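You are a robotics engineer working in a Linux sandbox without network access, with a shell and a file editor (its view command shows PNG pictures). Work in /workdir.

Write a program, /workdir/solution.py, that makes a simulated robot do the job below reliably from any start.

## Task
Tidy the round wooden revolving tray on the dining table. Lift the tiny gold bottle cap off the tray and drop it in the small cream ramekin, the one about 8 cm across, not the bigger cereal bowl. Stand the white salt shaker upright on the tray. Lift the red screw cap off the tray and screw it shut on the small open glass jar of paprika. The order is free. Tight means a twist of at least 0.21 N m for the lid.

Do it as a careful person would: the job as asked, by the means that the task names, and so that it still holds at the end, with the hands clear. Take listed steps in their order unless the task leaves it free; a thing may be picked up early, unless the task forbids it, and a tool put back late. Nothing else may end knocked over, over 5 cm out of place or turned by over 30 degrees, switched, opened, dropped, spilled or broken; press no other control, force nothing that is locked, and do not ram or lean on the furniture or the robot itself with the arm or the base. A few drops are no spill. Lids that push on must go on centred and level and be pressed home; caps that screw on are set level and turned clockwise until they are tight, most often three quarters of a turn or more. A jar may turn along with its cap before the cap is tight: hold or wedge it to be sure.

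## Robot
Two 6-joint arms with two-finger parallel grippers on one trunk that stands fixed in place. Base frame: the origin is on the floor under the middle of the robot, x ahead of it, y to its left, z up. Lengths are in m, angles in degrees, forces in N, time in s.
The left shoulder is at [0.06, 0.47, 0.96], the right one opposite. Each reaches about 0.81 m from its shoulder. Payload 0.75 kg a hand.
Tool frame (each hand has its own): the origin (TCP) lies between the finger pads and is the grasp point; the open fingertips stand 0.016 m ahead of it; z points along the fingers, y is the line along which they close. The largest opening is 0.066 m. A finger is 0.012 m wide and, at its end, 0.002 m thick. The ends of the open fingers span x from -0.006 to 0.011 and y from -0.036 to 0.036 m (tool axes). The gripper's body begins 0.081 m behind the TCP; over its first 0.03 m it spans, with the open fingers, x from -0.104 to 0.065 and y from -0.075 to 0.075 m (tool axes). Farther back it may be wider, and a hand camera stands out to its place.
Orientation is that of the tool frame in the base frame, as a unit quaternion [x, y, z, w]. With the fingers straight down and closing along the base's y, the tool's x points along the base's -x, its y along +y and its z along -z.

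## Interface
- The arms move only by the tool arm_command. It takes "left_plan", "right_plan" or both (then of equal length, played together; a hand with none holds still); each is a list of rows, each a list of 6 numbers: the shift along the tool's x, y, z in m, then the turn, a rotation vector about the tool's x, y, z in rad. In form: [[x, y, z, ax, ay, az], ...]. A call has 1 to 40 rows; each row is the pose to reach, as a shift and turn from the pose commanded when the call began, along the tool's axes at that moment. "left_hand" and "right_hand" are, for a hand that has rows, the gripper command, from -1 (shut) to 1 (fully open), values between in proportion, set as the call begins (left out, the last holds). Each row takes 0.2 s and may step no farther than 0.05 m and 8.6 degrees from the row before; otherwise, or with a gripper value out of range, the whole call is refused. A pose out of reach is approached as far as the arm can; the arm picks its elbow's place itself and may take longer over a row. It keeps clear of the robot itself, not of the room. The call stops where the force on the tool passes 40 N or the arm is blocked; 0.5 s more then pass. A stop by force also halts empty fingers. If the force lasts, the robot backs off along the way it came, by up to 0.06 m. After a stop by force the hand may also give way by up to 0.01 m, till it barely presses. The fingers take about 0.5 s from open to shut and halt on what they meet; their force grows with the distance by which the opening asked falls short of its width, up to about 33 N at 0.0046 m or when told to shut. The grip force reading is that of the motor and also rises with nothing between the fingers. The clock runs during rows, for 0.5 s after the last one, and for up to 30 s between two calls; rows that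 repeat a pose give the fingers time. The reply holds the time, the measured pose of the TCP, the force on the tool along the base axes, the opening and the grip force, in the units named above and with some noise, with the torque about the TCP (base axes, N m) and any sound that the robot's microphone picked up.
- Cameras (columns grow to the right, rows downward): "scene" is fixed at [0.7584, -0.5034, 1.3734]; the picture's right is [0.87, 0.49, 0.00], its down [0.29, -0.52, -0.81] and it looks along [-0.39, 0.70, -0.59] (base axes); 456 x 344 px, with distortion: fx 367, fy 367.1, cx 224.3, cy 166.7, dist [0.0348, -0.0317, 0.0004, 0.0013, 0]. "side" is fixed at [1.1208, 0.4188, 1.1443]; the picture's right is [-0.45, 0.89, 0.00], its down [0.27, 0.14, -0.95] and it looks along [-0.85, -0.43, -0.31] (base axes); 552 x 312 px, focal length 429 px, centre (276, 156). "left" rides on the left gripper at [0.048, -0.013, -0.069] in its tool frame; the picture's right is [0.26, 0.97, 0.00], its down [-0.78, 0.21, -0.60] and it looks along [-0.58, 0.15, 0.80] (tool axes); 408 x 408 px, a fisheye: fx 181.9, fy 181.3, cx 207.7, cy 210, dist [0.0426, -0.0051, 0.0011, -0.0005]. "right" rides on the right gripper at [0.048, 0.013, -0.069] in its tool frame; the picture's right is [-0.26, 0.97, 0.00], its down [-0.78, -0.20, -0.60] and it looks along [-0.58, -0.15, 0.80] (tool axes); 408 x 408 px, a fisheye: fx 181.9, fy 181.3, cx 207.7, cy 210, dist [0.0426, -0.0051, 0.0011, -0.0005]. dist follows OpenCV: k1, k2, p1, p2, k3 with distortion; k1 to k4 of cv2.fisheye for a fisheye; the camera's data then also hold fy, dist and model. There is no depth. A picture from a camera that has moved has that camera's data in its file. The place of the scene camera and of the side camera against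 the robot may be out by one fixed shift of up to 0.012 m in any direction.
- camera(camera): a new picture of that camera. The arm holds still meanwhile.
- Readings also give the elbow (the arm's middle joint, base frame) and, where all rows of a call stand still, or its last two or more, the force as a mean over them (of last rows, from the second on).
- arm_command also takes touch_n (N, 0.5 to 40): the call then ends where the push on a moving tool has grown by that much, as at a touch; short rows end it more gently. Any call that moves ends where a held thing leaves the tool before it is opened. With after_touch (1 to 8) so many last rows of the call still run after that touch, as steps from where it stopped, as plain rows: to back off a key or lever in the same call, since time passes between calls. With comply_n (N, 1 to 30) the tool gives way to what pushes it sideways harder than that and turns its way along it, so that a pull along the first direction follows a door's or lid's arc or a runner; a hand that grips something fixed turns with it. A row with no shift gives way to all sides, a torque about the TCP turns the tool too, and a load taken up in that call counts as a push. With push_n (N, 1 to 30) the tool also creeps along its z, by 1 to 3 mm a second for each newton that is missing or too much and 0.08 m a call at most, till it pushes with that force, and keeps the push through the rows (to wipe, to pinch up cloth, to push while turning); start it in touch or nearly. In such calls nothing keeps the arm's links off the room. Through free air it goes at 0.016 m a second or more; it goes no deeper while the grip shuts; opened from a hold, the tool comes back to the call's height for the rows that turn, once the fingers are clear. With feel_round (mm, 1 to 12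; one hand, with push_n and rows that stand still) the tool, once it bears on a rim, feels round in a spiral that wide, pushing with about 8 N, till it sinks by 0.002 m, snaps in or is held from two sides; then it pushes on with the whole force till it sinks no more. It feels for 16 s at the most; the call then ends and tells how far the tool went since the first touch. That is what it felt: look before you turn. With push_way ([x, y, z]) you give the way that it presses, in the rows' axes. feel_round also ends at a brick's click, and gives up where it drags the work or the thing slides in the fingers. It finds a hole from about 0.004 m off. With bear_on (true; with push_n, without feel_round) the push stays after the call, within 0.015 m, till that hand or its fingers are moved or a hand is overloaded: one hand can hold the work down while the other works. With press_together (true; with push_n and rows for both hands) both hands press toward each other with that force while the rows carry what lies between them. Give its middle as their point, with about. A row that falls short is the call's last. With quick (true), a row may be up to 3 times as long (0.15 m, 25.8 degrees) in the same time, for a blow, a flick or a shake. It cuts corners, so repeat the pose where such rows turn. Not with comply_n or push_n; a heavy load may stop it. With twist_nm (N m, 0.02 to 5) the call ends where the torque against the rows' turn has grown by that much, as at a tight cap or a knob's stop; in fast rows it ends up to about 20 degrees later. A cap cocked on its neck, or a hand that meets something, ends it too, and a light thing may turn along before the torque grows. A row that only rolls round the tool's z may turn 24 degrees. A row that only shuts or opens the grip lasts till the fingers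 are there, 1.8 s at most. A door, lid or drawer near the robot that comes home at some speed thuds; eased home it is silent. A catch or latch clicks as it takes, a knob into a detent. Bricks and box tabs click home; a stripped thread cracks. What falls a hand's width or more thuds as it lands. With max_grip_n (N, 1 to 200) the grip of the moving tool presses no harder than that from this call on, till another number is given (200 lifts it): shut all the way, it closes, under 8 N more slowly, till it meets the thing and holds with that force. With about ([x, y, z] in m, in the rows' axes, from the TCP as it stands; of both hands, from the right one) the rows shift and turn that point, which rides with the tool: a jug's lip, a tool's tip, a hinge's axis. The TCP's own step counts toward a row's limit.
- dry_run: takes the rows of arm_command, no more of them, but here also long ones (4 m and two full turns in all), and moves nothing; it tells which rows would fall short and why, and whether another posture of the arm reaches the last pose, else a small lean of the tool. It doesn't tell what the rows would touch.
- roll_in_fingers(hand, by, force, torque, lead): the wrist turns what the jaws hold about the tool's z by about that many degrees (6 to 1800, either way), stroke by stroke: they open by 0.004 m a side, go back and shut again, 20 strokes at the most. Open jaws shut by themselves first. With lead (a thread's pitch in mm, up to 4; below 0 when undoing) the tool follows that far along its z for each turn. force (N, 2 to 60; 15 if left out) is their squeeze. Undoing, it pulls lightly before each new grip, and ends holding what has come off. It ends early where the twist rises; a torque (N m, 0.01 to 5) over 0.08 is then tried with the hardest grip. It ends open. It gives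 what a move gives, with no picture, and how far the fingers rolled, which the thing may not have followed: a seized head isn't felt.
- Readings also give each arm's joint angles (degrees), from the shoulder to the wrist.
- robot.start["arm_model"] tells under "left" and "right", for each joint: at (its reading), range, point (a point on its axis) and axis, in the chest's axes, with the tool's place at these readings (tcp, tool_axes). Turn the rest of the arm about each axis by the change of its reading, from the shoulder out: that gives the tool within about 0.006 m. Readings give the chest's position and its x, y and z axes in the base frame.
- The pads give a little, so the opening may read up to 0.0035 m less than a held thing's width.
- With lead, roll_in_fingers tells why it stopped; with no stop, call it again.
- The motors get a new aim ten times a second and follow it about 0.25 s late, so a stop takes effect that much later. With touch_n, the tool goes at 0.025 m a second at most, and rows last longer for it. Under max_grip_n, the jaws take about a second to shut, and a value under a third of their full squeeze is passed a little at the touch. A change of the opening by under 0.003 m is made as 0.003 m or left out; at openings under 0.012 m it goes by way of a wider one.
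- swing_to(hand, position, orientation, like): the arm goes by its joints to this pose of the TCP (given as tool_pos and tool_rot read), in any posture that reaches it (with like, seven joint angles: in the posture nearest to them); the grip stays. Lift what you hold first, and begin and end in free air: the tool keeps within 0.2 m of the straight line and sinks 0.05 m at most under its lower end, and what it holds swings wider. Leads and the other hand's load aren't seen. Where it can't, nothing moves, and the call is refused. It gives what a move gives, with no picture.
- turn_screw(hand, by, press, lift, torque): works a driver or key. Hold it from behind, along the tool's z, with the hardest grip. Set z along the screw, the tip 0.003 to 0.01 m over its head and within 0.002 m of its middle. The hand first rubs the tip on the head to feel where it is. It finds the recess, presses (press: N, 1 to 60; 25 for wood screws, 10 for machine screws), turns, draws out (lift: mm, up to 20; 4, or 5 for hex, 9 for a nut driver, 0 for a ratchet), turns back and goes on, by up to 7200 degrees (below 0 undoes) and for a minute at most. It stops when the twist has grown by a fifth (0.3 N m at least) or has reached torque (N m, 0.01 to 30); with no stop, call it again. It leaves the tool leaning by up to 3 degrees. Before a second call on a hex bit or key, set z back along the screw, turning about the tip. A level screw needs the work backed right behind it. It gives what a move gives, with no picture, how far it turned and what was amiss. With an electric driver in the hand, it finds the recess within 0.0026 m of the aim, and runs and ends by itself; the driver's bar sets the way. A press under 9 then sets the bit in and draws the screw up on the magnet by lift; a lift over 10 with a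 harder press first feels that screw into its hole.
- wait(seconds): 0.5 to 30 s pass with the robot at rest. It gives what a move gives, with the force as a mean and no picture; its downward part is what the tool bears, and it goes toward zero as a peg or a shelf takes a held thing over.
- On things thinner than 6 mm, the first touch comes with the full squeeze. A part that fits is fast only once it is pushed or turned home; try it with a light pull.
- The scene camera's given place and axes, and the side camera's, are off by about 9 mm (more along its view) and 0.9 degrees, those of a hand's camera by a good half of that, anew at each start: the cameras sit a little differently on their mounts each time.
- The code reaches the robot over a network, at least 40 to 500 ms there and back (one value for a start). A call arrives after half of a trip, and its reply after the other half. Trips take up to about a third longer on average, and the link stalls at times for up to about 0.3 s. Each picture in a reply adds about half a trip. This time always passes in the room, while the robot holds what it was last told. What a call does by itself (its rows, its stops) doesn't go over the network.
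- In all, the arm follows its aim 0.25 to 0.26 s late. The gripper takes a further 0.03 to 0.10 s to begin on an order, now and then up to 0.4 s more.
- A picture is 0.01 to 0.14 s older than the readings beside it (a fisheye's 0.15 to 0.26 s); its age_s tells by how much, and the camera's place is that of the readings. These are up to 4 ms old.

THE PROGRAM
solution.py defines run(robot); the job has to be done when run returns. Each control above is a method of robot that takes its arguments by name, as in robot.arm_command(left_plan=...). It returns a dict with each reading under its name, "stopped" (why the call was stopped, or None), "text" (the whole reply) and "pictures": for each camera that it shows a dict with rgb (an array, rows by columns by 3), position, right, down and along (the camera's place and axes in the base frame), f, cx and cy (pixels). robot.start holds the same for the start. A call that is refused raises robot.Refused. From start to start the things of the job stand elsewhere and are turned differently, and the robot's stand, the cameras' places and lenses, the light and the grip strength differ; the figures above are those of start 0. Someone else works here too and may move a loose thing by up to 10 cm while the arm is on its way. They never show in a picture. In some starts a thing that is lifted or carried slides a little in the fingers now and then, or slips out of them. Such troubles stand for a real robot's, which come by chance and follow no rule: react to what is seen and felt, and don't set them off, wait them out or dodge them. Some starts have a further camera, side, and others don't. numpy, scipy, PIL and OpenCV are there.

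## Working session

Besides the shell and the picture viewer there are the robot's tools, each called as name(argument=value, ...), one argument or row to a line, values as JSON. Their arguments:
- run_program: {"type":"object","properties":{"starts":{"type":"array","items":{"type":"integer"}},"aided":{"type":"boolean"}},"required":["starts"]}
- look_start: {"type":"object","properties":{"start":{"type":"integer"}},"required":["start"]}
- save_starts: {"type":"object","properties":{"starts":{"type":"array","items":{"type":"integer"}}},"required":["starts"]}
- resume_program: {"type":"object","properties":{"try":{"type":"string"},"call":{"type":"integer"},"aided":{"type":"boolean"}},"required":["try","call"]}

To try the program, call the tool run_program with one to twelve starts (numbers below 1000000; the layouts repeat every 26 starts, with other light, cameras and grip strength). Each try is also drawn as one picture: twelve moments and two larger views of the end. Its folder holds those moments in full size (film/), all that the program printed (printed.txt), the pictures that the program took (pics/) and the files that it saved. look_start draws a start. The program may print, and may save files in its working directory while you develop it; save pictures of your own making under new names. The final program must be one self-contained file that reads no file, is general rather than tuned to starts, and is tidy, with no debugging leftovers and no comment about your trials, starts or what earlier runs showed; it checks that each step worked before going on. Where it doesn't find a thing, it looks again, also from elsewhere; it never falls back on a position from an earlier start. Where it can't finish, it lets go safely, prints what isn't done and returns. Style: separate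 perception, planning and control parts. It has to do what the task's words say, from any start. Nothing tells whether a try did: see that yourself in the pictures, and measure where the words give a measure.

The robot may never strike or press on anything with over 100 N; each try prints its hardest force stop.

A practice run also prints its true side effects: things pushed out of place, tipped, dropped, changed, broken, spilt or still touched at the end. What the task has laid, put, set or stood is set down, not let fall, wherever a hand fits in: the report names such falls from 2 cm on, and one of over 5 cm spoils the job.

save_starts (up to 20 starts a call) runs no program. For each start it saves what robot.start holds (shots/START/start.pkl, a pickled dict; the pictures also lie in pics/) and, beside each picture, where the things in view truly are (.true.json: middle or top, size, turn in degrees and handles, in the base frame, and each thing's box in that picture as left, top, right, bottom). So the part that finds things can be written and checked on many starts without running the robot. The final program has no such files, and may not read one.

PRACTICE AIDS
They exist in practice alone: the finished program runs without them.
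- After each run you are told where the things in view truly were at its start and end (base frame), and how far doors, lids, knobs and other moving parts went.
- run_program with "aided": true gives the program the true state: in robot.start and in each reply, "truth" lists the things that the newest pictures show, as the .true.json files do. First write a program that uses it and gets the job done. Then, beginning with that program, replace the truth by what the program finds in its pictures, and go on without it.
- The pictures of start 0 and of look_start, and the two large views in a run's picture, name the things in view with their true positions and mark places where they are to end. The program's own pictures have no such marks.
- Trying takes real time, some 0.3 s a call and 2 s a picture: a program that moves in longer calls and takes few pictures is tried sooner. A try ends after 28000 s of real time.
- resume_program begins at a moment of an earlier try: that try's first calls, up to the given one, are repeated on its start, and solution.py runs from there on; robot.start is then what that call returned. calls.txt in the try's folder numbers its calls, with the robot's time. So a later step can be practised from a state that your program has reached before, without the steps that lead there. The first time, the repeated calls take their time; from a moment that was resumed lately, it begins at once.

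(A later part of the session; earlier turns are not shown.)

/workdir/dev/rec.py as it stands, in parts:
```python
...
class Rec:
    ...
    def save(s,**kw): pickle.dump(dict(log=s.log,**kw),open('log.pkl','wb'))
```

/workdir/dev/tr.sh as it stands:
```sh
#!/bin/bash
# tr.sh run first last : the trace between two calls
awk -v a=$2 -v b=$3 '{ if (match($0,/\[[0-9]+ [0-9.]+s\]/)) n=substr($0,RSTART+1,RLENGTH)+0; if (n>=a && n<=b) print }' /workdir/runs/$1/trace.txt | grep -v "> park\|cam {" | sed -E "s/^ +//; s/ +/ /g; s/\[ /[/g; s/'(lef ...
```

```bash
cd /workdir; cat dev/src/e_plan.py | sed -n 1,330p
```

```text
# ======================================================================================
# Planning
# ======================================================================================

EASY_REACH, FULL_REACH = 0.577, 0.585    # from shoulder to wrist, for fine work and on the way
LEAST_BEND = 15 * DEG                    # a straighter wrist may flip over
MOST_ROLL = 160 * DEG                    # of the forearm and of the hand
FINGERTIPS = 0.016
FULL_GAP, HOLD_GAP, SCREW_GAP, SHUT_GAP = 0.066, 0.06, 0.054, 0.004


def hand_pose(arm, point, tilt=0.0, yaw=0.0, lean=0.0):
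    """The tool at point, fingers down, then tilted away from the shoulder, leant aside and turned by yaw."""
    facing = turn((heading(arm.shoulder, point) + yaw) * UP)
    return make_pose(point, facing @ turn([lean, 0, 0]) @ turn([0, np.pi - tilt, 0]))


def pressing_pose(arm, point, tilt, yaw=0.0, lean=0.0):
    """The pose with the ends of the fingers at point."""
    return hand_pose(arm, point, tilt, yaw, lean) @ make_pose(-FINGERTIPS * UP)


def stance(arm, pose):
    """The tool's heading and distance from the shoulder, its height, tilt, yaw and lean."""
    point = pose[:3, 3]
    towards = heading(arm.shoulder, point)
    yaw, lean, pitch = Rotation.from_matrix(turn(-towards * UP) @ pose[:3, :3] @ turn([0, np.pi, 0])).as_euler("ZXY")
    return np.array([towards, apart(point, arm.shoulder), point[2], -pitch, yaw, lean])


def wrist_from_shoulder(arm, pose):
    return carry(arm.chain_pose(pose), -arm.chain.hand_length * UP) - arm.chain.shoulder


def corner(opposite, first, second):
    """A triangle's angle between its first and second side."""
    return np.arccos(np.clip((first ** 2 + second ** 2 - opposite ** 2) / (2 * first * second), -1, 1))


def wrist_bends(arm, pose):
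    """How far the hand is bent from the forearm's line: downward, and to the left."""
    out, fingers, chain = wrist_from_shoulder(arm, pose), pose[:3, 2], arm.chain
    length, ahead = np.linalg.norm(out), unit(out * (1, 1, 0))
    at_wrist = corner(chain.upper_arm, length, chain.forearm)
    return (np.arctan2(-fingers[2], fingers @ ahead) - at_wrist + np.arcsin(out[2] / length),
            np.arcsin(fingers @ np.cross(UP, ahead)))


def spare_reach(arm, pose):
    """About how much farther out the arm could work, as far as its length and its shoulder go."""
    out = wrist_from_shoulder(arm, pose)
    length = np.linalg.norm(out)
    slope = np.arcsin(out[2] / length) + corner(arm.chain.forearm, length, arm.chain.upper_arm)
    return min(EASY_REACH - length, 0.21 * (slope - arm.least_slope))


def easy(arm, pose):
    return spare_reach(arm, pose) > 0


def within_reach(arm, pose):
    """The pose, drawn toward the shoulder as far as the arm's length asks for."""
    out = wrist_from_shoulder(arm, pose)
    excess = np.hypot(*out[:2]) - np.sqrt(max(FULL_REACH ** 2 - out[2] ** 2, 0))
    return make_pose(-max(excess, 0) * unit(out * (1, 1, 0))) @ pose


def backed(arm, pose, distance):
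    """The pose, drawn back along the fingers and upward."""
    return within_reach(arm, make_pose(distance * unit(0.6 * UP - pose[:3, 2])) @ pose)


def lookout(arm, pose, height):
    """A pose above the given one from which the hand's camera looks well down."""
    _, _, _, tilt, yaw, _ = stance(arm, pose)
    return within_reach(arm, hand_pose(arm, pose[:3, 3] + height * UP, min(tilt, 42 * DEG), yaw))


def vantage(arm, place, yaw):
    """A pose for looking down at place, with the hand tilted as far as the distance asks for."""
    far = ramp(apart(place, arm.shoulder), 0.55, 0.68)
    return within_reach(arm, hand_pose(arm, place * (1, 1, 0) + 0.2 * UP, far * 39 * DEG, (1 - 0.6 * far) * yaw))


def line(start, end, step):
    """Poses from start to end along a straight line, at most step apart."""
    whole = between(start, end)
    count = int(max(np.linalg.norm(whole[:3]) / step, np.linalg.norm(whole[3:]) / (7.5 * DEG))) + 1
    return [nudged(start, whole * (k + 1) / count) for k in range(count)]


def arc(arm, start, end, step=0.04):
    """Poses from start to end along an arc round the shoulder, which keeps the way within reach."""
    first, last = stance(arm, start), stance(arm, end)
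    change = last - first
    length = np.linalg.norm(change[:3] * (max(first[1], last[1]), 1, 1))
    count = int(max(length / step, np.linalg.norm(change[3:] + (0, change[0], 0)) / (8 * DEG))) + 1
    return [within_reach(arm, hand_pose(arm, arm.shoulder * (1, 1, 0) + distance * spokes(towards) + z * UP, *angles))
            for towards, distance, z, *angles in np.linspace(first, last, count + 1)[1:]]


def wrist_allows(arm, start, end):
    """Whether the wrist neither straightens nor rolls too far on the arc from start to end."""
    angles = arm.posture_for(start)
    for pose in arc(arm, start, end):
        angles = arm.angles_for(pose, angles)
        if abs(angles[4]) < LEAST_BEND or max(abs(angles[3]), abs(angles[5])) > MOST_ROLL:
            return False
    return True


def thinned(poses, step):
    """Some of the poses after the first, about step apart, with the last."""
    steps = np.array([between(start, end) for start, end in zip(poses, poses[1:])])
    lengths = np.cumsum(np.maximum(np.linalg.norm(steps[:, :3], axis=1) / step,
                                   np.linalg.norm(steps[:, 3:], axis=1) / (8 * DEG)))
    return [poses[k + 1] for k in np.flatnonzero(np.diff(np.floor(lengths), prepend=0)[:-1])] + poses[-1:]


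def tilts_to(most):
    return np.arange(0, most + 1, 3) * DEG


def yaws_at(tilt):
    """The turns of the hand about the vertical that the wrist allows at a tilt."""
    most = int(max(150 - 2.2 * abs(tilt) / DEG, 40) / 5)
    return np.arange(-most, most + 1) * 5 * DEG


# Where the left hand takes its first pictures: x, y, z, tilt, yaw, lean. The right hand mirrors it.
SURVEY = ((0.30, 0.28, 0.27, 0, 0, 0), (0.34, 0.16, 0.22, 0, -50, 0), (0.42, 0.17, 0.26, -10, 35, 7),
          (0.53, 0.24, 0.24, 0, -15, 0), (0.58, 0.30, 0.27, 2, -80, 12), (0.52, 0.38, 0.30, 10, -35, -15),
          (0.42, 0.34, 0.33, -15, 20, 18), (0.31, 0.40, 0.30, 0, -70, 0), (0.31, 0.47, 0.33, 0, 0, 0))
SURVEY_ALONE = ((0.46, 0.08, 0.22, 30, 5, 0), (0.34, 0.05, 0.22, 10, 40, 0))    # in the middle, one hand at a time


def survey_pose(arm, stop):
    x, y, z, tilt, yaw, lean = stop
    mirror = 1 if arm.side == "left" else -1
    return hand_pose(arm, np.array([x, mirror * y, z]), tilt * DEG, mirror * yaw * DEG, mirror * lean * DEG)


def lowest_tip(pose):
    """The height of the fingertips' lowest corner."""
    return carry(pose, [(x, 0, FINGERTIPS) for x in (-0.006, 0.006)])[:, 2].min()


def hand_boxes(arm, gap):
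    """The hand as boxes in the tool frame, each by its low and its high corner; the first four are the fingertips."""
    finger = np.array([[(-0.008, 0, -0.001), (0.008, 0.007, FINGERTIPS)], [(-0.013, 0, -0.012), (0.013, 0.014, -0.001)],
                       [(-0.020, 0, -0.030), (0.020, 0.020, -0.012)], [(-0.026, 0, -0.078), (0.026, 0.025, -0.030)]])
    fingers = [(box + (0, gap / 2, 0)) * (1, mirror, 1) for box in finger for mirror in (1, -1)]
    body = [[(-0.022, -0.076, -0.105), (0.020, 0.076, -0.078)], [(-0.035, -0.035, -0.220), (0.030, 0.035, -0.080)],
            [(-0.104, -0.022, -0.135), (-0.06, 0.022, -0.095)], [(-0.114, -0.022, -0.135), (0.000, 0.022, -0.108)]]
    camera = np.array([(0.028, 0.002, -0.090), (0.063, 0.025, -0.068)]) * (1, -1 if arm.side == "left" else 1, 1)
    return np.sort(fingers + body + [camera], axis=1)


def hand_points(arm):
    """Points all over a hand, where it is now."""
    points = [list(itertools.product(*np.linspace(low, high, 5).T)) for low, high in hand_boxes(arm, arm.gap)]
    return carry(arm.pose, np.vstack(points))


def hand_room(arm, poses, gap, points):
    """For each pose, how far the hand stays from the points."""
    poses = np.array(poses)
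    local = (points - poses[:, None, :3, 3]) @ poses[:, :3, :3]
    rooms = [np.linalg.norm(local - np.clip(local, *box), axis=-1).min(1) for box in hand_boxes(arm, gap)]
    return np.min(rooms, axis=0)


class Bite(NamedTuple):
    """How a thing is gripped."""

    height: float   # above its foot
    ahead: float    # of the TCP
    look: float     # from how far above the grip the hand takes its last look
    gap: float      # how far the fingers open
    width: float    # the most that they can stand apart when they hold it


BITES = {CAP: Bite(0.003, 0.013, 0.04, 0.043, 0.033), LID: Bite(0.008, 0.008, 0.04, SCREW_GAP, 0.043),
         CAPPED_JAR: Bite(0.066, 0.0, 0.09, FULL_GAP, 0.047), SHAKER: Bite(WAIST, 0.002, 0.11, FULL_GAP, 0.046),
         FALLEN_SHAKER: Bite(FALLEN_WAIST, 0.009, 0.07, 0.048, 0.046)}
BITES[EDGEWISE_CAP] = BITES[CAP]


def grip_pose(arm, shape, place, tilt, yaw, lean=0.0):
    return hand_pose(arm, place + BITES[shape].height * UP, tilt, yaw, lean) @ make_pose(-BITES[shape].ahead * UP)


# The red cap's way onto the neck: its tilt in degrees, and how far its low edge is outside the neck and below the rim.
HOOK = ((20, 0.0035, 0.0035), (20, 0.0, 0.0035), (20, -0.0035, 0.0035), (13, -0.0035, 0.0045),
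        (6, -0.0035, 0.0055), (0, -0.0035, 0.007), (0, -0.001, 0.008))


def hooking_poses(arm, seat, mouth):
    """Poses that tilt the red cap, draw its low edge against the neck and level it; in seat it lies on the rim."""
    across = unit(np.cross(seat[:3, 1], UP))
    ways = [[make_pose(-outside * ahead - depth * UP)
             @ swivel(mouth - JAR.edge[1] * ahead, tilt * DEG * np.cross(ahead, UP)) @ seat
             for tilt, outside, depth in HOOK] for ahead in (across, -across)]
    return min(ways, key=lambda way: abs(np.linalg.norm(wrist_from_shoulder(arm, way[0])) - 0.35))


def screwing_pose(arm, jar, yaw):
    """The pose in which the fingertips stand either side of the red cap on the jar."""
    return hand_pose(arm, jar + (CAPPED_JAR.height - 0.013 + FINGERTIPS) * UP, 0, yaw)


def screwing_stroke(arm, jar, holder):
    """The first and last yaw of a long clockwise roll over the jar that keeps clear of the holding hand."""
    yaws = np.arange(160, -161, -10) * DEG
    points = hand_points(holder)
    room = hand_room(arm, [screwing_pose(arm, jar, yaw) for yaw in yaws], SCREW_GAP, points[points[:, 2] > 0.12])
    spans = [(first, last) for first, last in itertools.combinations(range(len(yaws)), 2) if last - first >= 6]
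    first, last = max(spans, key=lambda span: np.ptp(span) ** 0.5 * (min(0.02, *room[span[0]:span[1] + 1]) - 0.004))
    return yaws[first], yaws[last]


class Load(NamedTuple):
    """A thing in the hand."""

    shape: Shape
    origin: np.ndarray   # where it stood
    tilt: float          # the hand's tilt at which it is upright
    bends: tuple         # how the wrist was bent when it was taken
    hang: float          # how far its foot lies below the TCP
    foot: np.ndarray     # its foot's pose in the tool frame

    @classmethod
    def of(cls, arm, pose, shape, place):
        """The thing that stands at place while the hand holds it in pose."""
        return cls(shape, place, stance(arm, pose)[3], wrist_bends(arm, pose), pose[2, 3] - place[2],
                   inverse(pose) @ make_pose(place))


class Choice(NamedTuple):
    """A pose for an arm, with what else the plan has settled."""

    cost: float
    arm: object
    pose: np.ndarray
    detail: object = None


def cheapest(choices):
    return min((choice for choice in choices if choice), key=lambda choice: choice.cost, default=None)


def tight_spot(room):
    """The cost of having little room, in the measure of degrees of tilt."""
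    return np.where(room > 0.001, 3000 * np.maximum(0.012 - room, 0), np.inf)


class Scene:
    """Where the things stand, and where that leaves room for a hand."""

    MIDDLE, HALF = np.array([0.52, -0.05, 0.0]), (0.36, 0.6)    # the part of the table that the arms can reach
    PLANK_FRONT, PLANK_TOP = 0.178, 0.085                       # what the arms stand on
    HOLD_HEIGHT = 0.067                                         # where the second hand takes the jar

    def __init__(self):
        self.places = {}
        self.guesses = {}                        # by name, where to look first for things whose places are in doubt
        self.standing_room = np.zeros((0, 3))    # places on the table top, well away from its edges
        self.headings = {}                       # where the axes of things that lie on their sides point
        self.ruled_out = []                      # where a thing that is being looked for has proved not to be
        self.plank = np.array([(self.PLANK_FRONT, y, self.PLANK_TOP - below)
                               for y in np.arange(-0.6, 0.6, 0.01) for below in (0, 0.025)])

    def others(self, shape):
        """The things other than this one and the tray, each with its place."""
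        return [(other, place) for other, place in self.places.items() if other.name not in (shape.name, TRAY.name)]

    def lose(self, shape, guess):
        self.guesses[shape.name] = np.r_[guess[:2], self.ground(guess)]
        self.places = {other: place for other, place in self.places.items() if other.name != shape.name}

    def put(self, shape, place):
        self.lose(shape, place)
        self.places[shape] = place

    def last_seen(self, shape):
        return self.places.get(shape, self.guesses.get(shape.name))

    def ground(self, points):
        return TRAY_FLOOR * (apart(points, self.places[TRAY]) < TRAY.radius)

    def best_place(self, shape, views, middle, half, step):
        """The likeliest free place for a thing, on the table or on the tray, and its score."""
        best, tray = (None, 0.0), self.places.get(TRAY)
        areas = [(middle * (1, 1, 0), half)]
        if shape is not TRAY:
            areas.append((tray + TRAY_FLOOR * UP, (TRAY.radius,) * 2))
        for centre, extent in areas:
            grid, scores = score_places(shape if len(views) == 1 else from_afar(shape), views, centre, extent, step)
            scores[(np.abs(grid - middle)[..., :2] > half).any(-1)] = 0
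            if shape is not TRAY:
                inside = apart(grid, tray) < TRAY.edge[1] - shape.edge[1] + 0.005
                scores[~inside if centre[2] else apart(grid, tray) < TRAY.radius] = 0
                for other, place in self.others(shape):
                    scores[apart(grid, place) < other.radius] = 0
            for place in self.ruled_out if len(views) > 1 else ():
                scores[apart(grid, place) < 0.04] = 0
            if scores.max() > best[1]:
                best = grid.reshape(-1, 3)[scores.argmax()], scores.max()
        return best

    def ramekin_moved(self, view, near):
        """Whether a picture shows that the ramekin, which stood near a place, has been moved; notes where to."""
        place = self.places.get(RAMEKIN)
        if place is None or apart(place, near) > 0.16:
            return False
        seen, score = self.best_place(RAMEKIN, [view], place, (0.11, 0.11), 0.001)
        if score < RAMEKIN.convincing or apart(seen, place) < 0.015:
            return False
        self.put(RAMEKIN, seen)
        return True

    def likeliest(self, shape, view, middle, reach):
        """The form, place and score with which one picture shows a thing near middle; the shaker may stand or lie."""
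        if shape is EDGEWISE_CAP:
            return shape, *self.best_side_place(shape, view, middle, reach)
        if shape.name != SHAKER.name:
            return shape, *self.best_place(shape, [view], middle, (reach, reach), 0.001)
        standing = self.best_place(SHAKER, [view], middle, (reach, reach), 0.001)
        lying = self.best_side_place(FALLEN_SHAKER, view, middle, reach)
        lies = lying[1] > max(standing[1], FALLEN_SHAKER.convincing - 0.1 * (FALLEN_SHAKER in self.places))
```

```bash
cd /workdir; cat dev/src/e_plan.py | sed -n 330,630p
```

```text
        lies = lying[1] > max(standing[1], FALLEN_SHAKER.convincing - 0.1 * (FALLEN_SHAKER in self.places))
        return (FALLEN_SHAKER, *lying) if lies else (SHAKER, *standing)

    def best_side_place(self, form, view, middle, reach):
        """The likeliest place for a thing that lies on its side, and its score; notes which way it points."""
        places = level_grid(middle * (1, 1, 0), (reach, reach), ON_SIDE[form][1]).reshape(-1, 3)
        places[:, 2] = self.ground(places)
        rgb, clear = view.sample(places[None] + FALLEN_WAIST * UP)
        off_rim = np.abs(apart(places, self.places[TRAY]) - (TRAY.radius + TRAY.edge[1]) / 2) > 0.012
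        free = [apart(places, place) > other.radius for other, place in self.others(form)]
        places = places[np.all(free + [off_rim, (form.tint(rgb) * clear)[0] > 0.5], axis=0)]
        if not len(places):
            return None, 0.0
        score, place, self.headings[form] = best_on_side(form, view, places)
        return place, score

    def fallen_hints(self, views):
        """The few likeliest places for the fallen salt shaker in pictures from all over the table."""
        found = [self.best_side_place(FALLEN_SHAKER, view, view.eye, 0.25) for view in views]
        found.sort(key=lambda fit: -fit[1])
        return [place for place, score in found[:3] if score > 0.8 * FALLEN_SHAKER.convincing]

    # ---- room and ways ----

    def _obstacles(self, arm, without):
        points = [circle(self.places[TRAY] + TRAY.height * UP, radius) for radius in (TRAY.edge[1], TRAY.radius)]
        for shape, place in self.others(without):
            points += [circle(place + share * shape.height * UP, shape.radius) for share in (0.6, 1.0)]
            points += [circle(place, radius) for radius in np.arange(0.003, 0.7 * shape.radius, 0.006)]
        points += [circle(arm.shoulder + z * UP, 0.06) for z in (-0.08, -0.04, 0.0, 0.04)]
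        return np.vstack(points + [self.plank])

    def room(self, arm, poses, gap=FULL_GAP, without=TRAY, load=None):
        """For each pose, how far the hand and its load stay from all else; the fingertips may meet the ground."""
        poses, points = np.array(poses), self._obstacles(arm, without)
        points = points[apart(points, poses[:, None, :3, 3]).min(0) < 0.25]
        corners = np.array([point for box in hand_boxes(arm, gap)[4:] for point in itertools.product(*box.T)])
        corners = corners @ poses[:, :3, :3].transpose(0, 2, 1) + poses[:, None, :3, 3]
        rooms = [(corners[..., 2] - self.ground(corners)).min(1)]
        if len(points):
            rooms.append(hand_room(arm, poses, gap, points))
        if len(points) and load:
            offsets = points - poses[:, None, :3, 3]
            beside = np.linalg.norm(offsets[..., :2], axis=-1) - load.shape.radius
            rooms.append(np.maximum(beside, -offsets[..., 2] - load.hang).min(1))
        if load:
            rooms.append(poses[:, 2, 3] - load.hang - self.ground(poses[:, :3, 3]))
        return np.min(rooms, axis=0)

    def berth(self, shape, spots):
        """How far a thing on the table would stand from all else at each of spots."""
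        gaps = [apart(spots, place) - other.radius for other, place in self.places.items() if other.name != shape.name]
        return np.min(gaps + [spots[:, 0] - self.PLANK_FRONT], axis=0) - shape.radius

    def route(self, arm, goal):
        """A clear way with one summit, from above the hand to above or below goal; a load is kept low."""
        poses = [arm.pose] + arc(arm, arm.pose, goal, 0.01)
        places = np.array([pose[:3, 3] for pose in poses])
        heights = np.full(len(poses), min(places[[0, -1], 2])) if arm.load else places[:, 2].copy()

        def lifted(indices):
            return [within_reach(arm, raised(poses[k], heights[k] - places[k, 2])) for k in indices]

        blocked = np.arange(len(poses))
        while len(blocked):
            room = self.room(arm, lifted(blocked), arm.gap, load=arm.load)
            blocked = blocked[(room < 0.02) & (heights[blocked] < 0.25)]
            heights[blocked] += 0.005
        heights = (heights - np.maximum(apart(places[:, None], places) - 0.015, 0)).max(1)
        heights = np.minimum(np.maximum.accumulate(heights), np.maximum.accumulate(heights[::-1])[::-1])
        return lifted(range(len(poses)))

    # ---- grips ----

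    def best_grip(self, arm, shape, choices, sideways=False, gap=None):
        """The best of choices for gripping a thing, given the room there, with the wrist bent down or sideways."""
        choices = [choice for choice in choices
                   if easy(arm, choice.pose) and wrist_bends(arm, choice.pose)[sideways] > LEAST_BEND]
        if not choices:
            return None
        ways = [(pose, raised(pose, 0.03), backed(arm, pose, 0.04)) for _, _, pose, _ in choices]
        rooms = [self.room(arm, poses, gap or BITES[shape].gap, shape) for poses in zip(*ways)]
        return cheapest(choice._replace(cost=choice.cost + cost + 10 * sideways)
                        for choice, cost in zip(choices, tight_spot(np.min(rooms, axis=0))) if np.isfinite(cost))

    def grip(self, arm, shape, place, tilt, sideways=False):
        """The best pose with this tilt for taking or leaving a thing at place."""
        choices = [Choice((tilt + 0.05 * abs(yaw)) / DEG, arm, grip_pose(arm, shape, place, tilt, yaw))
                   for yaw in yaws_at(tilt)]
        return self.best_grip(arm, shape, choices, sideways)

    def transfer(self, arm, shape, place, goals, most_tilt):
        """The best grip from which a thing can be left upright at one of goals, the detail; the first is the best."""
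        choices = []
        for tilt, sideways in itertools.product(tilts_to(most_tilt), (False, True)):
            if choices and tilt / DEG > cheapest(choices).cost:
                break
            take = self.grip(arm, shape, place, tilt, sideways=sideways)
            for rank, goal in enumerate(goals if take else ()):
                leave = self.grip(arm, shape, goal, tilt, sideways=sideways)
                if leave:
                    choices.append(take._replace(cost=take.cost + leave.cost - tilt / DEG + 5 * rank, detail=goal))
        return cheapest(choices)

    def leave(self, arm, place):
        """The best pose for leaving the held thing upright at place, with the wrist still bent as it was."""
        load = arm.load
        return cheapest(self.grip(arm, load.shape, place, load.tilt, sideways=sideways)
                        for sideways in (False, True) if load.bends[sideways] > 0.8 * LEAST_BEND)

    def free_spots(self, arms, shape):
        """Free places for a thing on the tray and the table, those that all the arms reach best first."""
        tray = self.places[TRAY]
        floor = level_grid(tray + TRAY_FLOOR * UP, (0.12, 0.12), 0.02).reshape(-1, 3)
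        table = self.standing_room[::5]
        spots = np.vstack([floor[apart(floor, tray) < 0.125], table[apart(table, tray) > TRAY.radius + 0.05]])
        gaps = [apart(spots, place) - other.radius for other, place in self.others(shape)]
        spots = spots[np.min(gaps + [spots[:, 0] - self.PLANK_FRONT - 0.04], axis=0) > 0.06]
        return spots[np.argsort(np.max([apart(spots, arm.shoulder) for arm in arms], axis=0))]

    def drop(self, arm):
        """The best pose for letting the bottle cap go in the ramekin's mouth."""
        choices = []
        for tilt, height in itertools.product(tilts_to(75)[::2], np.arange(0.025, 0.08, 0.008)):
            for sideways in (False, True):
                if not choices or tilt / DEG + 800 * height < cheapest(choices).cost:
                    choice = self.grip(arm, CAP, self.places[RAMEKIN] + height * UP, tilt, sideways)
                    choices += [choice._replace(cost=choice.cost + 800 * height)] if choice else []
        return cheapest(choices)

    def overlook(self, arm, place, seat):
        """A pose much like seat, but with the hand's camera straight above the jar at place."""
        towards = hand_pose(arm, place)[:3, :3]
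        rotations = [seat[:3, :3]] + [towards @ turn([0, -tilt, 0]) @ turn(roll * DEG * UP)
                                      for tilt in tilts_to(45) for roll in range(-120, 121, 10)]
        for rotation in sorted(rotations, key=lambda rotation: -np.trace(seat[:3, :3].T @ rotation)):
            pose = make_pose(place + (JAR.height + 0.105) * UP - rotation @ arm.eye, rotation)
            if -0.1 < -rotation[2, 0] < 0.22 and easy(arm, pose) and self.room(arm, [pose], SCREW_GAP)[0] > 0.008:
                return pose
        return None

    def lid_transfer(self, arm, place, most_tilt):
        """The best grip on the red cap at place from which the arm can sight the jar and set the cap on it."""
        jar = self.places[JAR] + 0.006 * spokes(heading(arm.shoulder, self.places[JAR]))
        choice = self.transfer(arm, LID, place, [jar + JAR.height * UP], most_tilt)
        return choice if choice and self.overlook(arm, jar, choice.pose) is not None else None

    # ---- the fallen salt shaker ----

    def fallen_grip(self, arm, place, facing, tilt):
        """The best pose for the fallen shaker at place, with the hand facing along it and tilted that way."""
        yaw = wrap(facing - heading(arm.shoulder, place))
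        poses = {lean: grip_pose(arm, FALLEN_SHAKER, place, tilt, yaw, lean * DEG) for lean in range(-16, 17, 8)}
        choices = [Choice(0.3 * abs(tilt) / DEG + abs(lean), arm, pose) for lean, pose in poses.items()]
        return self.best_grip(arm, FALLEN_SHAKER, choices) if abs(yaw) < 155 * DEG else None

    def rescue(self, arms, taker, place):
        """The best grip of taker on the fallen shaker; the detail is its next form, place and grip, on the tray.

        A hand that leans over its head can stand it up by tilting. Else it is laid where one of arms gets at it so.
        """
        middle = self.places[TRAY] + TRAY_FLOOR * UP
        spots = sorted(level_grid(middle, (0.08, 0.08), 0.04).reshape(-1, 3), key=lambda spot: apart(spot, middle))[:13]
        for other, taken in self.others(SHAKER):
            spots = [spot for spot in spots if apart(spot, taken) > 0.07 + other.radius]

        @functools.cache
        def stands(arm, tilt):
            return [(spot, leave) for spot in spots for sideways in (False, True)
                    if (leave := self.grip(arm, SHAKER, spot, tilt + 90 * DEG + FALLEN_DIP, sideways))]

        def best(choices):
            return next((choice for choice in sorted(choices, key=lambda choice: choice.cost)
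                         if wrist_allows(choice.arm, raised(choice.pose, 0.06), choice.detail[2])), None)

        def rightings(arm, place, towards):
            for tilt in np.arange(-35, -19, 5) * DEG:
                take = self.fallen_grip(arm, place, towards, tilt)
                for spot, leave in stands(arm, tilt) if take else ():
                    yield take._replace(cost=take.cost + leave.cost + 200 * apart(spot, middle),
                                        detail=(SHAKER, spot, leave.pose))

        @functools.cache
        def promise(index, towards):
            nearest = min(apart(spots[index], arm.shoulder) for arm in arms)
            return 100 * nearest + (500 if any(best(rightings(arm, spots[index], towards)) for arm in arms) else 700)

        def shunts(towards):
            for flip, tilt in itertools.product((0, np.pi), np.arange(-30, 56, 10) * DEG):
                takes = {skew: self.fallen_grip(taker, place, towards + flip + skew * DEG, tilt) for skew in (0, -15, 15)}
                take = cheapest(take._replace(cost=take.cost + 2 * abs(skew)) for skew, take in takes.items() if take)
                for index, laid in itertools.product(range(len(spots)), np.arange(0, 360, 30) * DEG) if take else ():
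                    leave = self.fallen_grip(taker, spots[index], laid + flip, tilt)
                    if leave:
                        yield take._replace(cost=take.cost + leave.cost + promise(index, laid),
                                            detail=(FALLEN_SHAKER, spots[index], leave.pose))

        towards = self.headings[FALLEN_SHAKER]
        return best(rightings(taker, place, towards)) or best(shunts(towards))

    # ---- the jar ----

    def jar_way(self, start, end):
        """The roomiest way for the jar from start to end, round the tray, if it has room enough."""
        tray, length = self.places[TRAY], apart(start, end)
        share = np.linspace(0, 1, int(length / 0.008) + 2)
        towards = spokes(heading(tray, start) + share * wrap(heading(tray, end) - heading(tray, start)))
        distance = apart(tray, start) + share * (apart(tray, end) - apart(tray, start))
        ways = [tray + towards * (distance + bulge * length * np.sin(np.pi * share))[:, None]
                for bulge in (0, 0.07, -0.07, 0.15, -0.15)]
        near_ends = np.maximum(0.012 - 0.3 * length * np.minimum(share, 1 - share), 0)
        rooms = [min((self.berth(JAR, way) + near_ends).min(), 0.018) for way in ways]
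        return ways[np.argmax(rooms)] if max(rooms) > 0.007 else None

    def shift(self, arm, start, end):
        """The best grip for moving the jar from start to end without turning it."""
        way, choices = self.jar_way(start, end), []
        for tilt in tilts_to(39) if way is not None else ():
            if choices and tilt / DEG > cheapest(choices).cost:
                break
            for yaw in yaws_at(tilt)[np.abs(yaws_at(tilt)) < 95 * DEG]:
                take = grip_pose(arm, CAPPED_JAR, start, tilt, yaw)
                poses = [make_pose(point - start) @ take for point in way]
                if all(easy(arm, pose) and wrist_bends(arm, pose)[0] > LEAST_BEND for pose in poses):
                    room = self.room(arm, poses, without=CAPPED_JAR).min()
                    choices.append(Choice((tilt + 0.05 * abs(yaw)) / DEG + tight_spot(room + 0.004), arm, take))
        return cheapest(choice for choice in choices if np.isfinite(choice.cost))

    def hold(self, arm, jar):
        """The best pose for holding the jar from the side while it stands on the table; a level, deep hold is best."""
        poses, costs = [], []
        for tilt, yaw, short in itertools.product((85, 82), range(-50, 51, 5), (0, 0.004)):
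            pose = hand_pose(arm, jar + self.HOLD_HEIGHT * UP, tilt * DEG, yaw * DEG) @ make_pose(-short * UP)
            if easy(arm, pose):
                poses.append(pose)
                costs.append(2.5 * (85 - tilt) + 0.1 * abs(yaw) + 2000 * short
                             + 1000 * max(0.012 - spare_reach(arm, pose), 0))
        if not poses:
            return None
        rooms = [self.room(arm, [backed(arm, pose, distance) for pose in poses], HOLD_GAP, CAPPED_JAR)
                 for distance in (0.0, 0.03)]
        rooms.append(hand_room(arm, poses, HOLD_GAP, self.plank - arm.reading_error(poses[np.argmin(costs)])))
        costs += tight_spot(np.min(rooms, axis=0))
        return Choice(costs.min(), arm, poses[costs.argmin()]) if np.isfinite(costs.min()) else None

    def station(self, arms, patience):
        """The best hold of the jar that lets the other hand screw from straight above.

        The detail is the place to which the jar must first be moved, if any; patience is the cost of moving it at all.
        """
        jar, best = self.places[CAPPED_JAR], None
        spots = self.standing_room[self.berth(JAR, self.standing_room) > 0.011]
        for spot in [None] + sorted(spots, key=lambda spot: apart(spot, jar)):
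            place, spare, cost = (jar, 0.0, 0.0) if spot is None else (spot, 0.004, patience + 100 * apart(spot, jar))
            if best and cost > best.cost:
                break
            for arm, holder in itertools.permutations(arms):
                hold = spare_reach(arm, raised(screwing_pose(arm, place, 0), 0.01)) > spare and self.hold(holder, place)
                if hold and not (best and cost + hold.cost > best.cost):
                    if spot is None or any(self.shift(mover, jar, spot) for mover in arms):
                        best = hold._replace(cost=cost + hold.cost, detail=spot)
        return best

    # ---- strokes with the shut fingertips ----

    def cap_stroke(self, form, arm, place):
        """The best pose for pressing on the bottle cap; the detail is a way that topples it or draws it into the open."""
        top = place + form.height * UP
        if form is EDGEWISE_CAP:
            tips, ends = [top], place + np.outer((0.024, -0.024), spokes(self.headings[form]))
        else:
            tips, ends = [top, *(top + 0.006 * spokes(np.arange(0, 360, 60) * DEG))], self.free_spots([arm], form)
        stances = [(tilt, yaw, lean) for tilt in np.arange(-36, 49, 12) * DEG for yaw in yaws_at(tilt)[::4]
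                   for lean in (0, 18 * DEG, -18 * DEG)]
        choices = [Choice(np.abs(angles) @ (1, 0.05, 1) / DEG + 2000 * apart(tip, top), arm,
                          pressing_pose(arm, tip, *angles)) for tip in tips for angles in stances]
        press = self.best_grip(arm, form, choices, gap=SHUT_GAP)
        for end in sorted(ends[ends[:, 2] == place[2]], key=lambda end: apart(end, place))[:40] if press else ():
            poses = line(press.pose, make_pose(end - place) @ press.pose, 0.006)
            berths = self.berth(form, np.linspace(place, end, 20))
            if (berths.min() > min(berths[0], 0) - 0.001 and easy(arm, poses[-1])
                    and self.room(arm, poses, SHUT_GAP, form).min() > 0.001):
                return press._replace(detail=poses)
        return None

    def tray_stroke(self, arm, angle):
        """The poses in which the shut fingertips, pressed on the tray, take it round anticlockwise by angle."""
        tray = self.places[TRAY] + TRAY_FLOOR * UP
        riders = [(place, 0.035 + max(shape.radius, shape.height / 2))
                  for shape, place in self.others(TRAY) if place[2] > 0]
        for tilt, first in itertools.product(tilts_to(33), np.arange(0, 360, 10) * DEG):
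            tips = tray + 0.09 * spokes(first + np.linspace(0, angle, int(abs(angle) / (8 * DEG)) + 2))
            poses = [pressing_pose(arm, tip, tilt) for tip in tips]
            if all(easy(arm, pose) for pose in poses) and all(apart(tips[0], place) > berth for place, berth in riders):
                return Choice(tilt / DEG, arm, poses[0], poses[1:])
        return None
```

```bash
cd /workdir; rm -f /tmp/v.png; python3 -c "
from PIL import Image
ims=[Image.open('runs/044_start224/pics/%s.png'%n).resize((612,612),Image.LANCZOS) for n in ('109_right','121_right','143_right')]
o=Image.new('RGB',(612*3,612))
for i,m in enumerate(ims): o.paste(m,(612*i,0))
o.save('/tmp/v.png')"
```

```text
(no output)
```

View /tmp/v.png

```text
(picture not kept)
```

```bash
cd /workdir; dev/tr.sh 044_start217 36 70 150; echo ------; dev/tr.sh 044_start224 36 60 150
```

```text
[37 57.9s] arm17 r p[309.8 -469.7 332.8] t0 y-0 l1 F[13 1 6] T-0.00 g66.0 
= survey_shots -> .
= fit() -> 5577
= best_place(tray) -> ([512. 122. 0.] 0.527) err [-1. -1.]
= best_place(red cap) -> ([424. 138. 27.] 0.786) err [-5. 1.]
= best_place(bottle cap) -> ([520. 116. 27.] 0.582) err [-4. -1.]
= best_place(ramekin) -> ([370. 378. 0.] 0.826) err [-4. 1.]
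= best_place(salt shaker) -> ([566. -120. 0.] 0.663) err [-1. -1.]
= best_place(jar) -> ([332. 250. 0.] 0.460) err [-6. 1.]
> drop_cap()
> fetch(bottle cap 42)
> choose([520. 116. 27.])
= choose -> Choice(3 left t3 y-0)
> pick(bottle cap)
> approach(bottle cap)
> choose([520. 116. 27.])
= choose -> Choice(3 left t3 y-0)
[38 86.0s] arm14 l p[518.6 118.6 135.7] t3 y-0 l0 F[-23 18 -4] T-0.02 g66.0 
[39 87.4s] arm3 l p[519.1 118. 130.3] t3 y-0 l0 F[-23 17 -3] T-0.01 g66.0 
= best_place(bottle cap) -> ([519. 116. 27.] 0.702) err [-5. -1.]
[41 89.8s] arm3 l p[519.6 117. 131.2] t3 y-0 l0 F[5 -3 2] T-0.03 g66.0 
[42 91.6s] arm5 l p[519.1 116.5 81.5] t3 y0 l-0 F[4 -4 6] T-0.02 g66.0 
= best_place(bottle cap) -> ([519. 116. 27.] 0.727) err [-5. -1.]
= approach -> Choice(3 left t3 y-0)
> straddle_flat(left bottle cap P[518.5 116.4 43. ])
[44 93.7s] arm2 {h: 0.3} l p[518.9 117.1 80.4] t3 y0 l-0 F[5 -4 4] T-0.01 g42.9 
[45 95.1s] arm3 l p[519.8 118.4 60.3] t3 y-0 l0 F[6 -3 6] T-0.02 g42.9 
[46 96.5s] arm3 l p[518.4 118.5 52.7] t3 y-0 l0 F[-6 4 4] T-0.07 g42.9 
[47 97.8s] arm2 l p[521.1 114.6 53.2] t4 y0 l-0 F[-16 13 2] T-0.03 g42.9 
[48 99.0s] arm2 l p[520.8 114.7 50. ] t4 y0 l-0 F[6 -3 5] T-0.07 g42.9 
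[49 100.2s] arm2 l p[519.1 114.3 46.2] t3 y0 l-0 F[-1 0 4] T-0.03 g42.9 
[50 101.5s] arm2 l p[518.8 114.8 44.5] t3 y0 l-0 F[-4 4 6] T-0.05 g42.9 
[51 102.7s] arm2 l p[518.8 114.8 44.5] t3 y0 l-0 F[-11 10 9] T-0.02 g42.9 
[52 103.9s] arm2 l p[519.1 114.5 44.5] t3 y1 l-0 F[-19 15 11] T-0.05 g42.9 
[53 105.3s] arm3 l p[520.3 111.5 57.5] t3 y1 l-0 F[-7 6 -6] T-0.06 g42.9 
= best_place(bottle cap) -> ([520. 117. 27.] 0.777) err [-4. 0.]
= pinpoint(bottle cap [520. 117. 27.]) -> [518. 116.6 27. ]
[55 107.3s] arm3 l p[517. 115.1 52.5] t3 y0 l-0 F[24 -19 -4] T0.09 g42.9 
[56 108.8s] arm3 l p[519. 117.7 49.9] t3 y-0 l-0 F[24 -18 -4] T0.02 g42.9 
[57 110.0s] arm2 l p[516.6 116.3 49.5] t3 y-0 l0 F[25 -17 -5] T-0.02 g42.9 
[58 111.2s] arm2 l p[515.7 116.3 48.5] t3 y0 l0 F[5 -4 -1] T-0.01 g42.9 
[59 112.4s] arm2 l p[515.3 116.6 46.1] t3 y0 l0 F[8 -7 3] T-0.00 g42.9 
[60 113.7s] arm2 l p[515.1 116.7 45.8] t3 y0 l0 F[2 -1 3] T0.02 g42.9 
[61 115.0s] arm2 l p[514.9 116.4 45. ] t3 y0 l0 F[-18 14 2] T-0.05 g42.9 
[62 116.4s] arm2 {h: -1.0} l p[514.5 116.7 43.6] t3 y0 l-0 F[-17 14 1] T-0.02 g0.0 
[63 117.8s] arm2 {h: 0.3} l p[514.5 116.6 43.5] t3 y0 l-0 F[-3 2 4] T-0.01 g42.6 
[64 119.8s] arm6 l p[511.8 117. 105.8] t3 y1 l-0 F[0 2 -9] T-0.05 g42.6 
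[65 121.3s] arm2 {h: 1.0} l p[512. 116.5 108. ] t3 y1 l-0 F[5 -3 -6] T-0.05 g65.7 
TROUBLE in pick(bottle cap): the fingers missed the bottle cap
> let_go()
[66 122.7s] arm3 l p[512.6 115.4 115.3] t3 y1 l-0 F[4 -4 -7] T-0.04 g65.7 
[67 126.6s] arm15 l p[318.5 464.6 333.8] t1 y-0 l-0 F[11 -1 4] T0.04 g65.7 
[68 128.0s] arm3 l p[306.9 469.6 331. ] t1 y0 l-1 F[12 0 6] T0.00 g65.7 
> drop_cap()
> fetch(bottle cap 42)
> choose([518. 116.6 27. ])
= choose -> Choice(3 left t3 y0)
> pick(bottle cap)
> approach(bottle cap)
> choose([518. 116.6 27. ])
= choose -> Choice(3 left t3 y0)
[69 133.0s] arm14 l p[515.8 119.9 131.4] t2 y0 l-0 F[-23 17 -2] T0.00 g65.7 
[70 134.4s] arm3 l p[518.2 116.6 127.1] t3 y-0 l0 F[-22 17 -2] T0.03 g65.7 
------
[37 57.5s] arm17 r p[309.6 -467.1 331. ] t0 y-0 l0 F[12 2 6] T-0.03 g66.1 
= survey_shots -> .
= fit() -> 5589
= best_place(tray) -> ([446. -206. 0.] 0.582) err [-4. 3.]
= best_place(red cap) -> ([394. -140. 27.] 0.776) err [-6. -1.]
= best_place(bottle cap) -> ([506. -140. 27.] 0.673) err [-6. -1.]
= best_place(ramekin) -> ([394. 42. 0.] 0.839) err [-5. -2.]
= best_place(salt shaker) -> ([316. -450. 0.] 0.802) err [-9. -1.]
= best_place(jar) -> ([306. -4. 0.] 0.414) err [-4. 2.]
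> drop_cap()
> fetch(bottle cap 42)
> choose([506. -140. 27.])
= choose -> Choice(0 right t0 y-0)
> pick(bottle cap)
> approach(bottle cap)
> choose([506. -140. 27.])
= choose -> Choice(0 right t0 y-0)
[38 86.9s] arm14 r p[505.2 -142.6 140. ] t-0 y0 l-0 F[-20 -16 -3] T0.04 g66.1 
[39 88.3s] arm3 r p[507.1 -141.1 132. ] t-0 y0 l-0 F[3 2 5] T-0.05 g66.1 
= best_place(bottle cap) -> ([506. -139. 27.] 0.620) err [-6. 0.]
[41 91.0s] arm3 r p[507.6 -138.6 130.6] t-0 y0 l0 F[-20 -17 -2] T-0.00 g66.1 
[42 92.8s] arm5 r p[504.6 -139.4 82.5] t-0 y-0 l0 F[3 2 6] T-0.02 g66.1 
= best_place(bottle cap) -> ([506. -138. 27.] 0.616) err [-6. 1.]
= approach -> Choice(0 right t0 y-0)
> straddle_flat(right bottle cap P[506. -138. 43.])
[44 95.0s] arm2 {h: 0.3} r p[504. -139.3 80.8] t-0 y-0 l-0 F[-4 -4 3] T0.04 g43.0 
[45 96.5s] arm3 r p[505.8 -137.6 61.2] t-0 y0 l-0 F[2 2 6] T-0.06 g43.0 
[46 97.9s] arm3 r p[506.1 -137.8 54.3] t-0 y0 l-0 F[2 4 6] T-0.09 g43.0 
[47 99.1s] arm2 r p[506. -137.8 52.3] t-0 y0 l-0 F[3 3 6] T-0.06 g43.0 
[48 100.3s] arm2 r p[506. -138.2 49.3] t-0 y0 l-0 F[3 3 5] T-0.06 g43.0 
[49 101.5s] arm2 r p[506. -137.8 47.2] t-0 y0 l-0 F[2 2 5] T-0.05 g43.0 
[50 102.8s] arm2 r p[505.9 -137.9 44.3] t-0 y0 l-0 F[1 2 5] T-0.08 g43.0 
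[51 104.0s] arm2 r p[506.1 -138. 42.3] t-0 y0 l-0 F[2 1 6] T-0.04 g43.0 
[52 105.2s] arm2 r p[507.5 -138.7 42.2] t0 y0 l-0 F[-6 -4 10] T0.00 g42.7 
[53 106.4s] arm2 r p[507.5 -138.7 42.2] t0 y0 l-0 F[-11 -8 10] T-0.03 g43.0 
[54 107.9s] arm3 r p[503.8 -141.1 45.8] t-1 y0 l0 F[-2 -1 -8] T0.06 g43.0 
= best_place(bottle cap) -> ([507. -141. 27.] 0.541) err [-6. -1.]
= pinpoint(bottle cap [507. -141. 27.]) -> [506.6 -139. 27. ]
[56 109.8s] arm3 r p[506.7 -139.2 53.2] t0 y0 l0 F[20 15 -5] T-0.03 g43.0 
[57 111.2s] arm3 r p[506.4 -140.4 48.5] t-0 y0 l-0 F[-12 -8 4] T0.00 g43.0 
[58 112.5s] arm2 r p[506.3 -139.6 47.2] t-0 y0 l-0 F[-12 -10 3] T0.03 g43.0 
[59 113.8s] arm2 r p[505.7 -139. 46.4] t-0 y0 l-0 F[-11 -10 4] T0.03 g43.0 
[60 115.0s] arm2 r p[506.4 -137.9 46.2] t0 y0 l-0 F[-2 -2 4] T0.03 g43.0 
```

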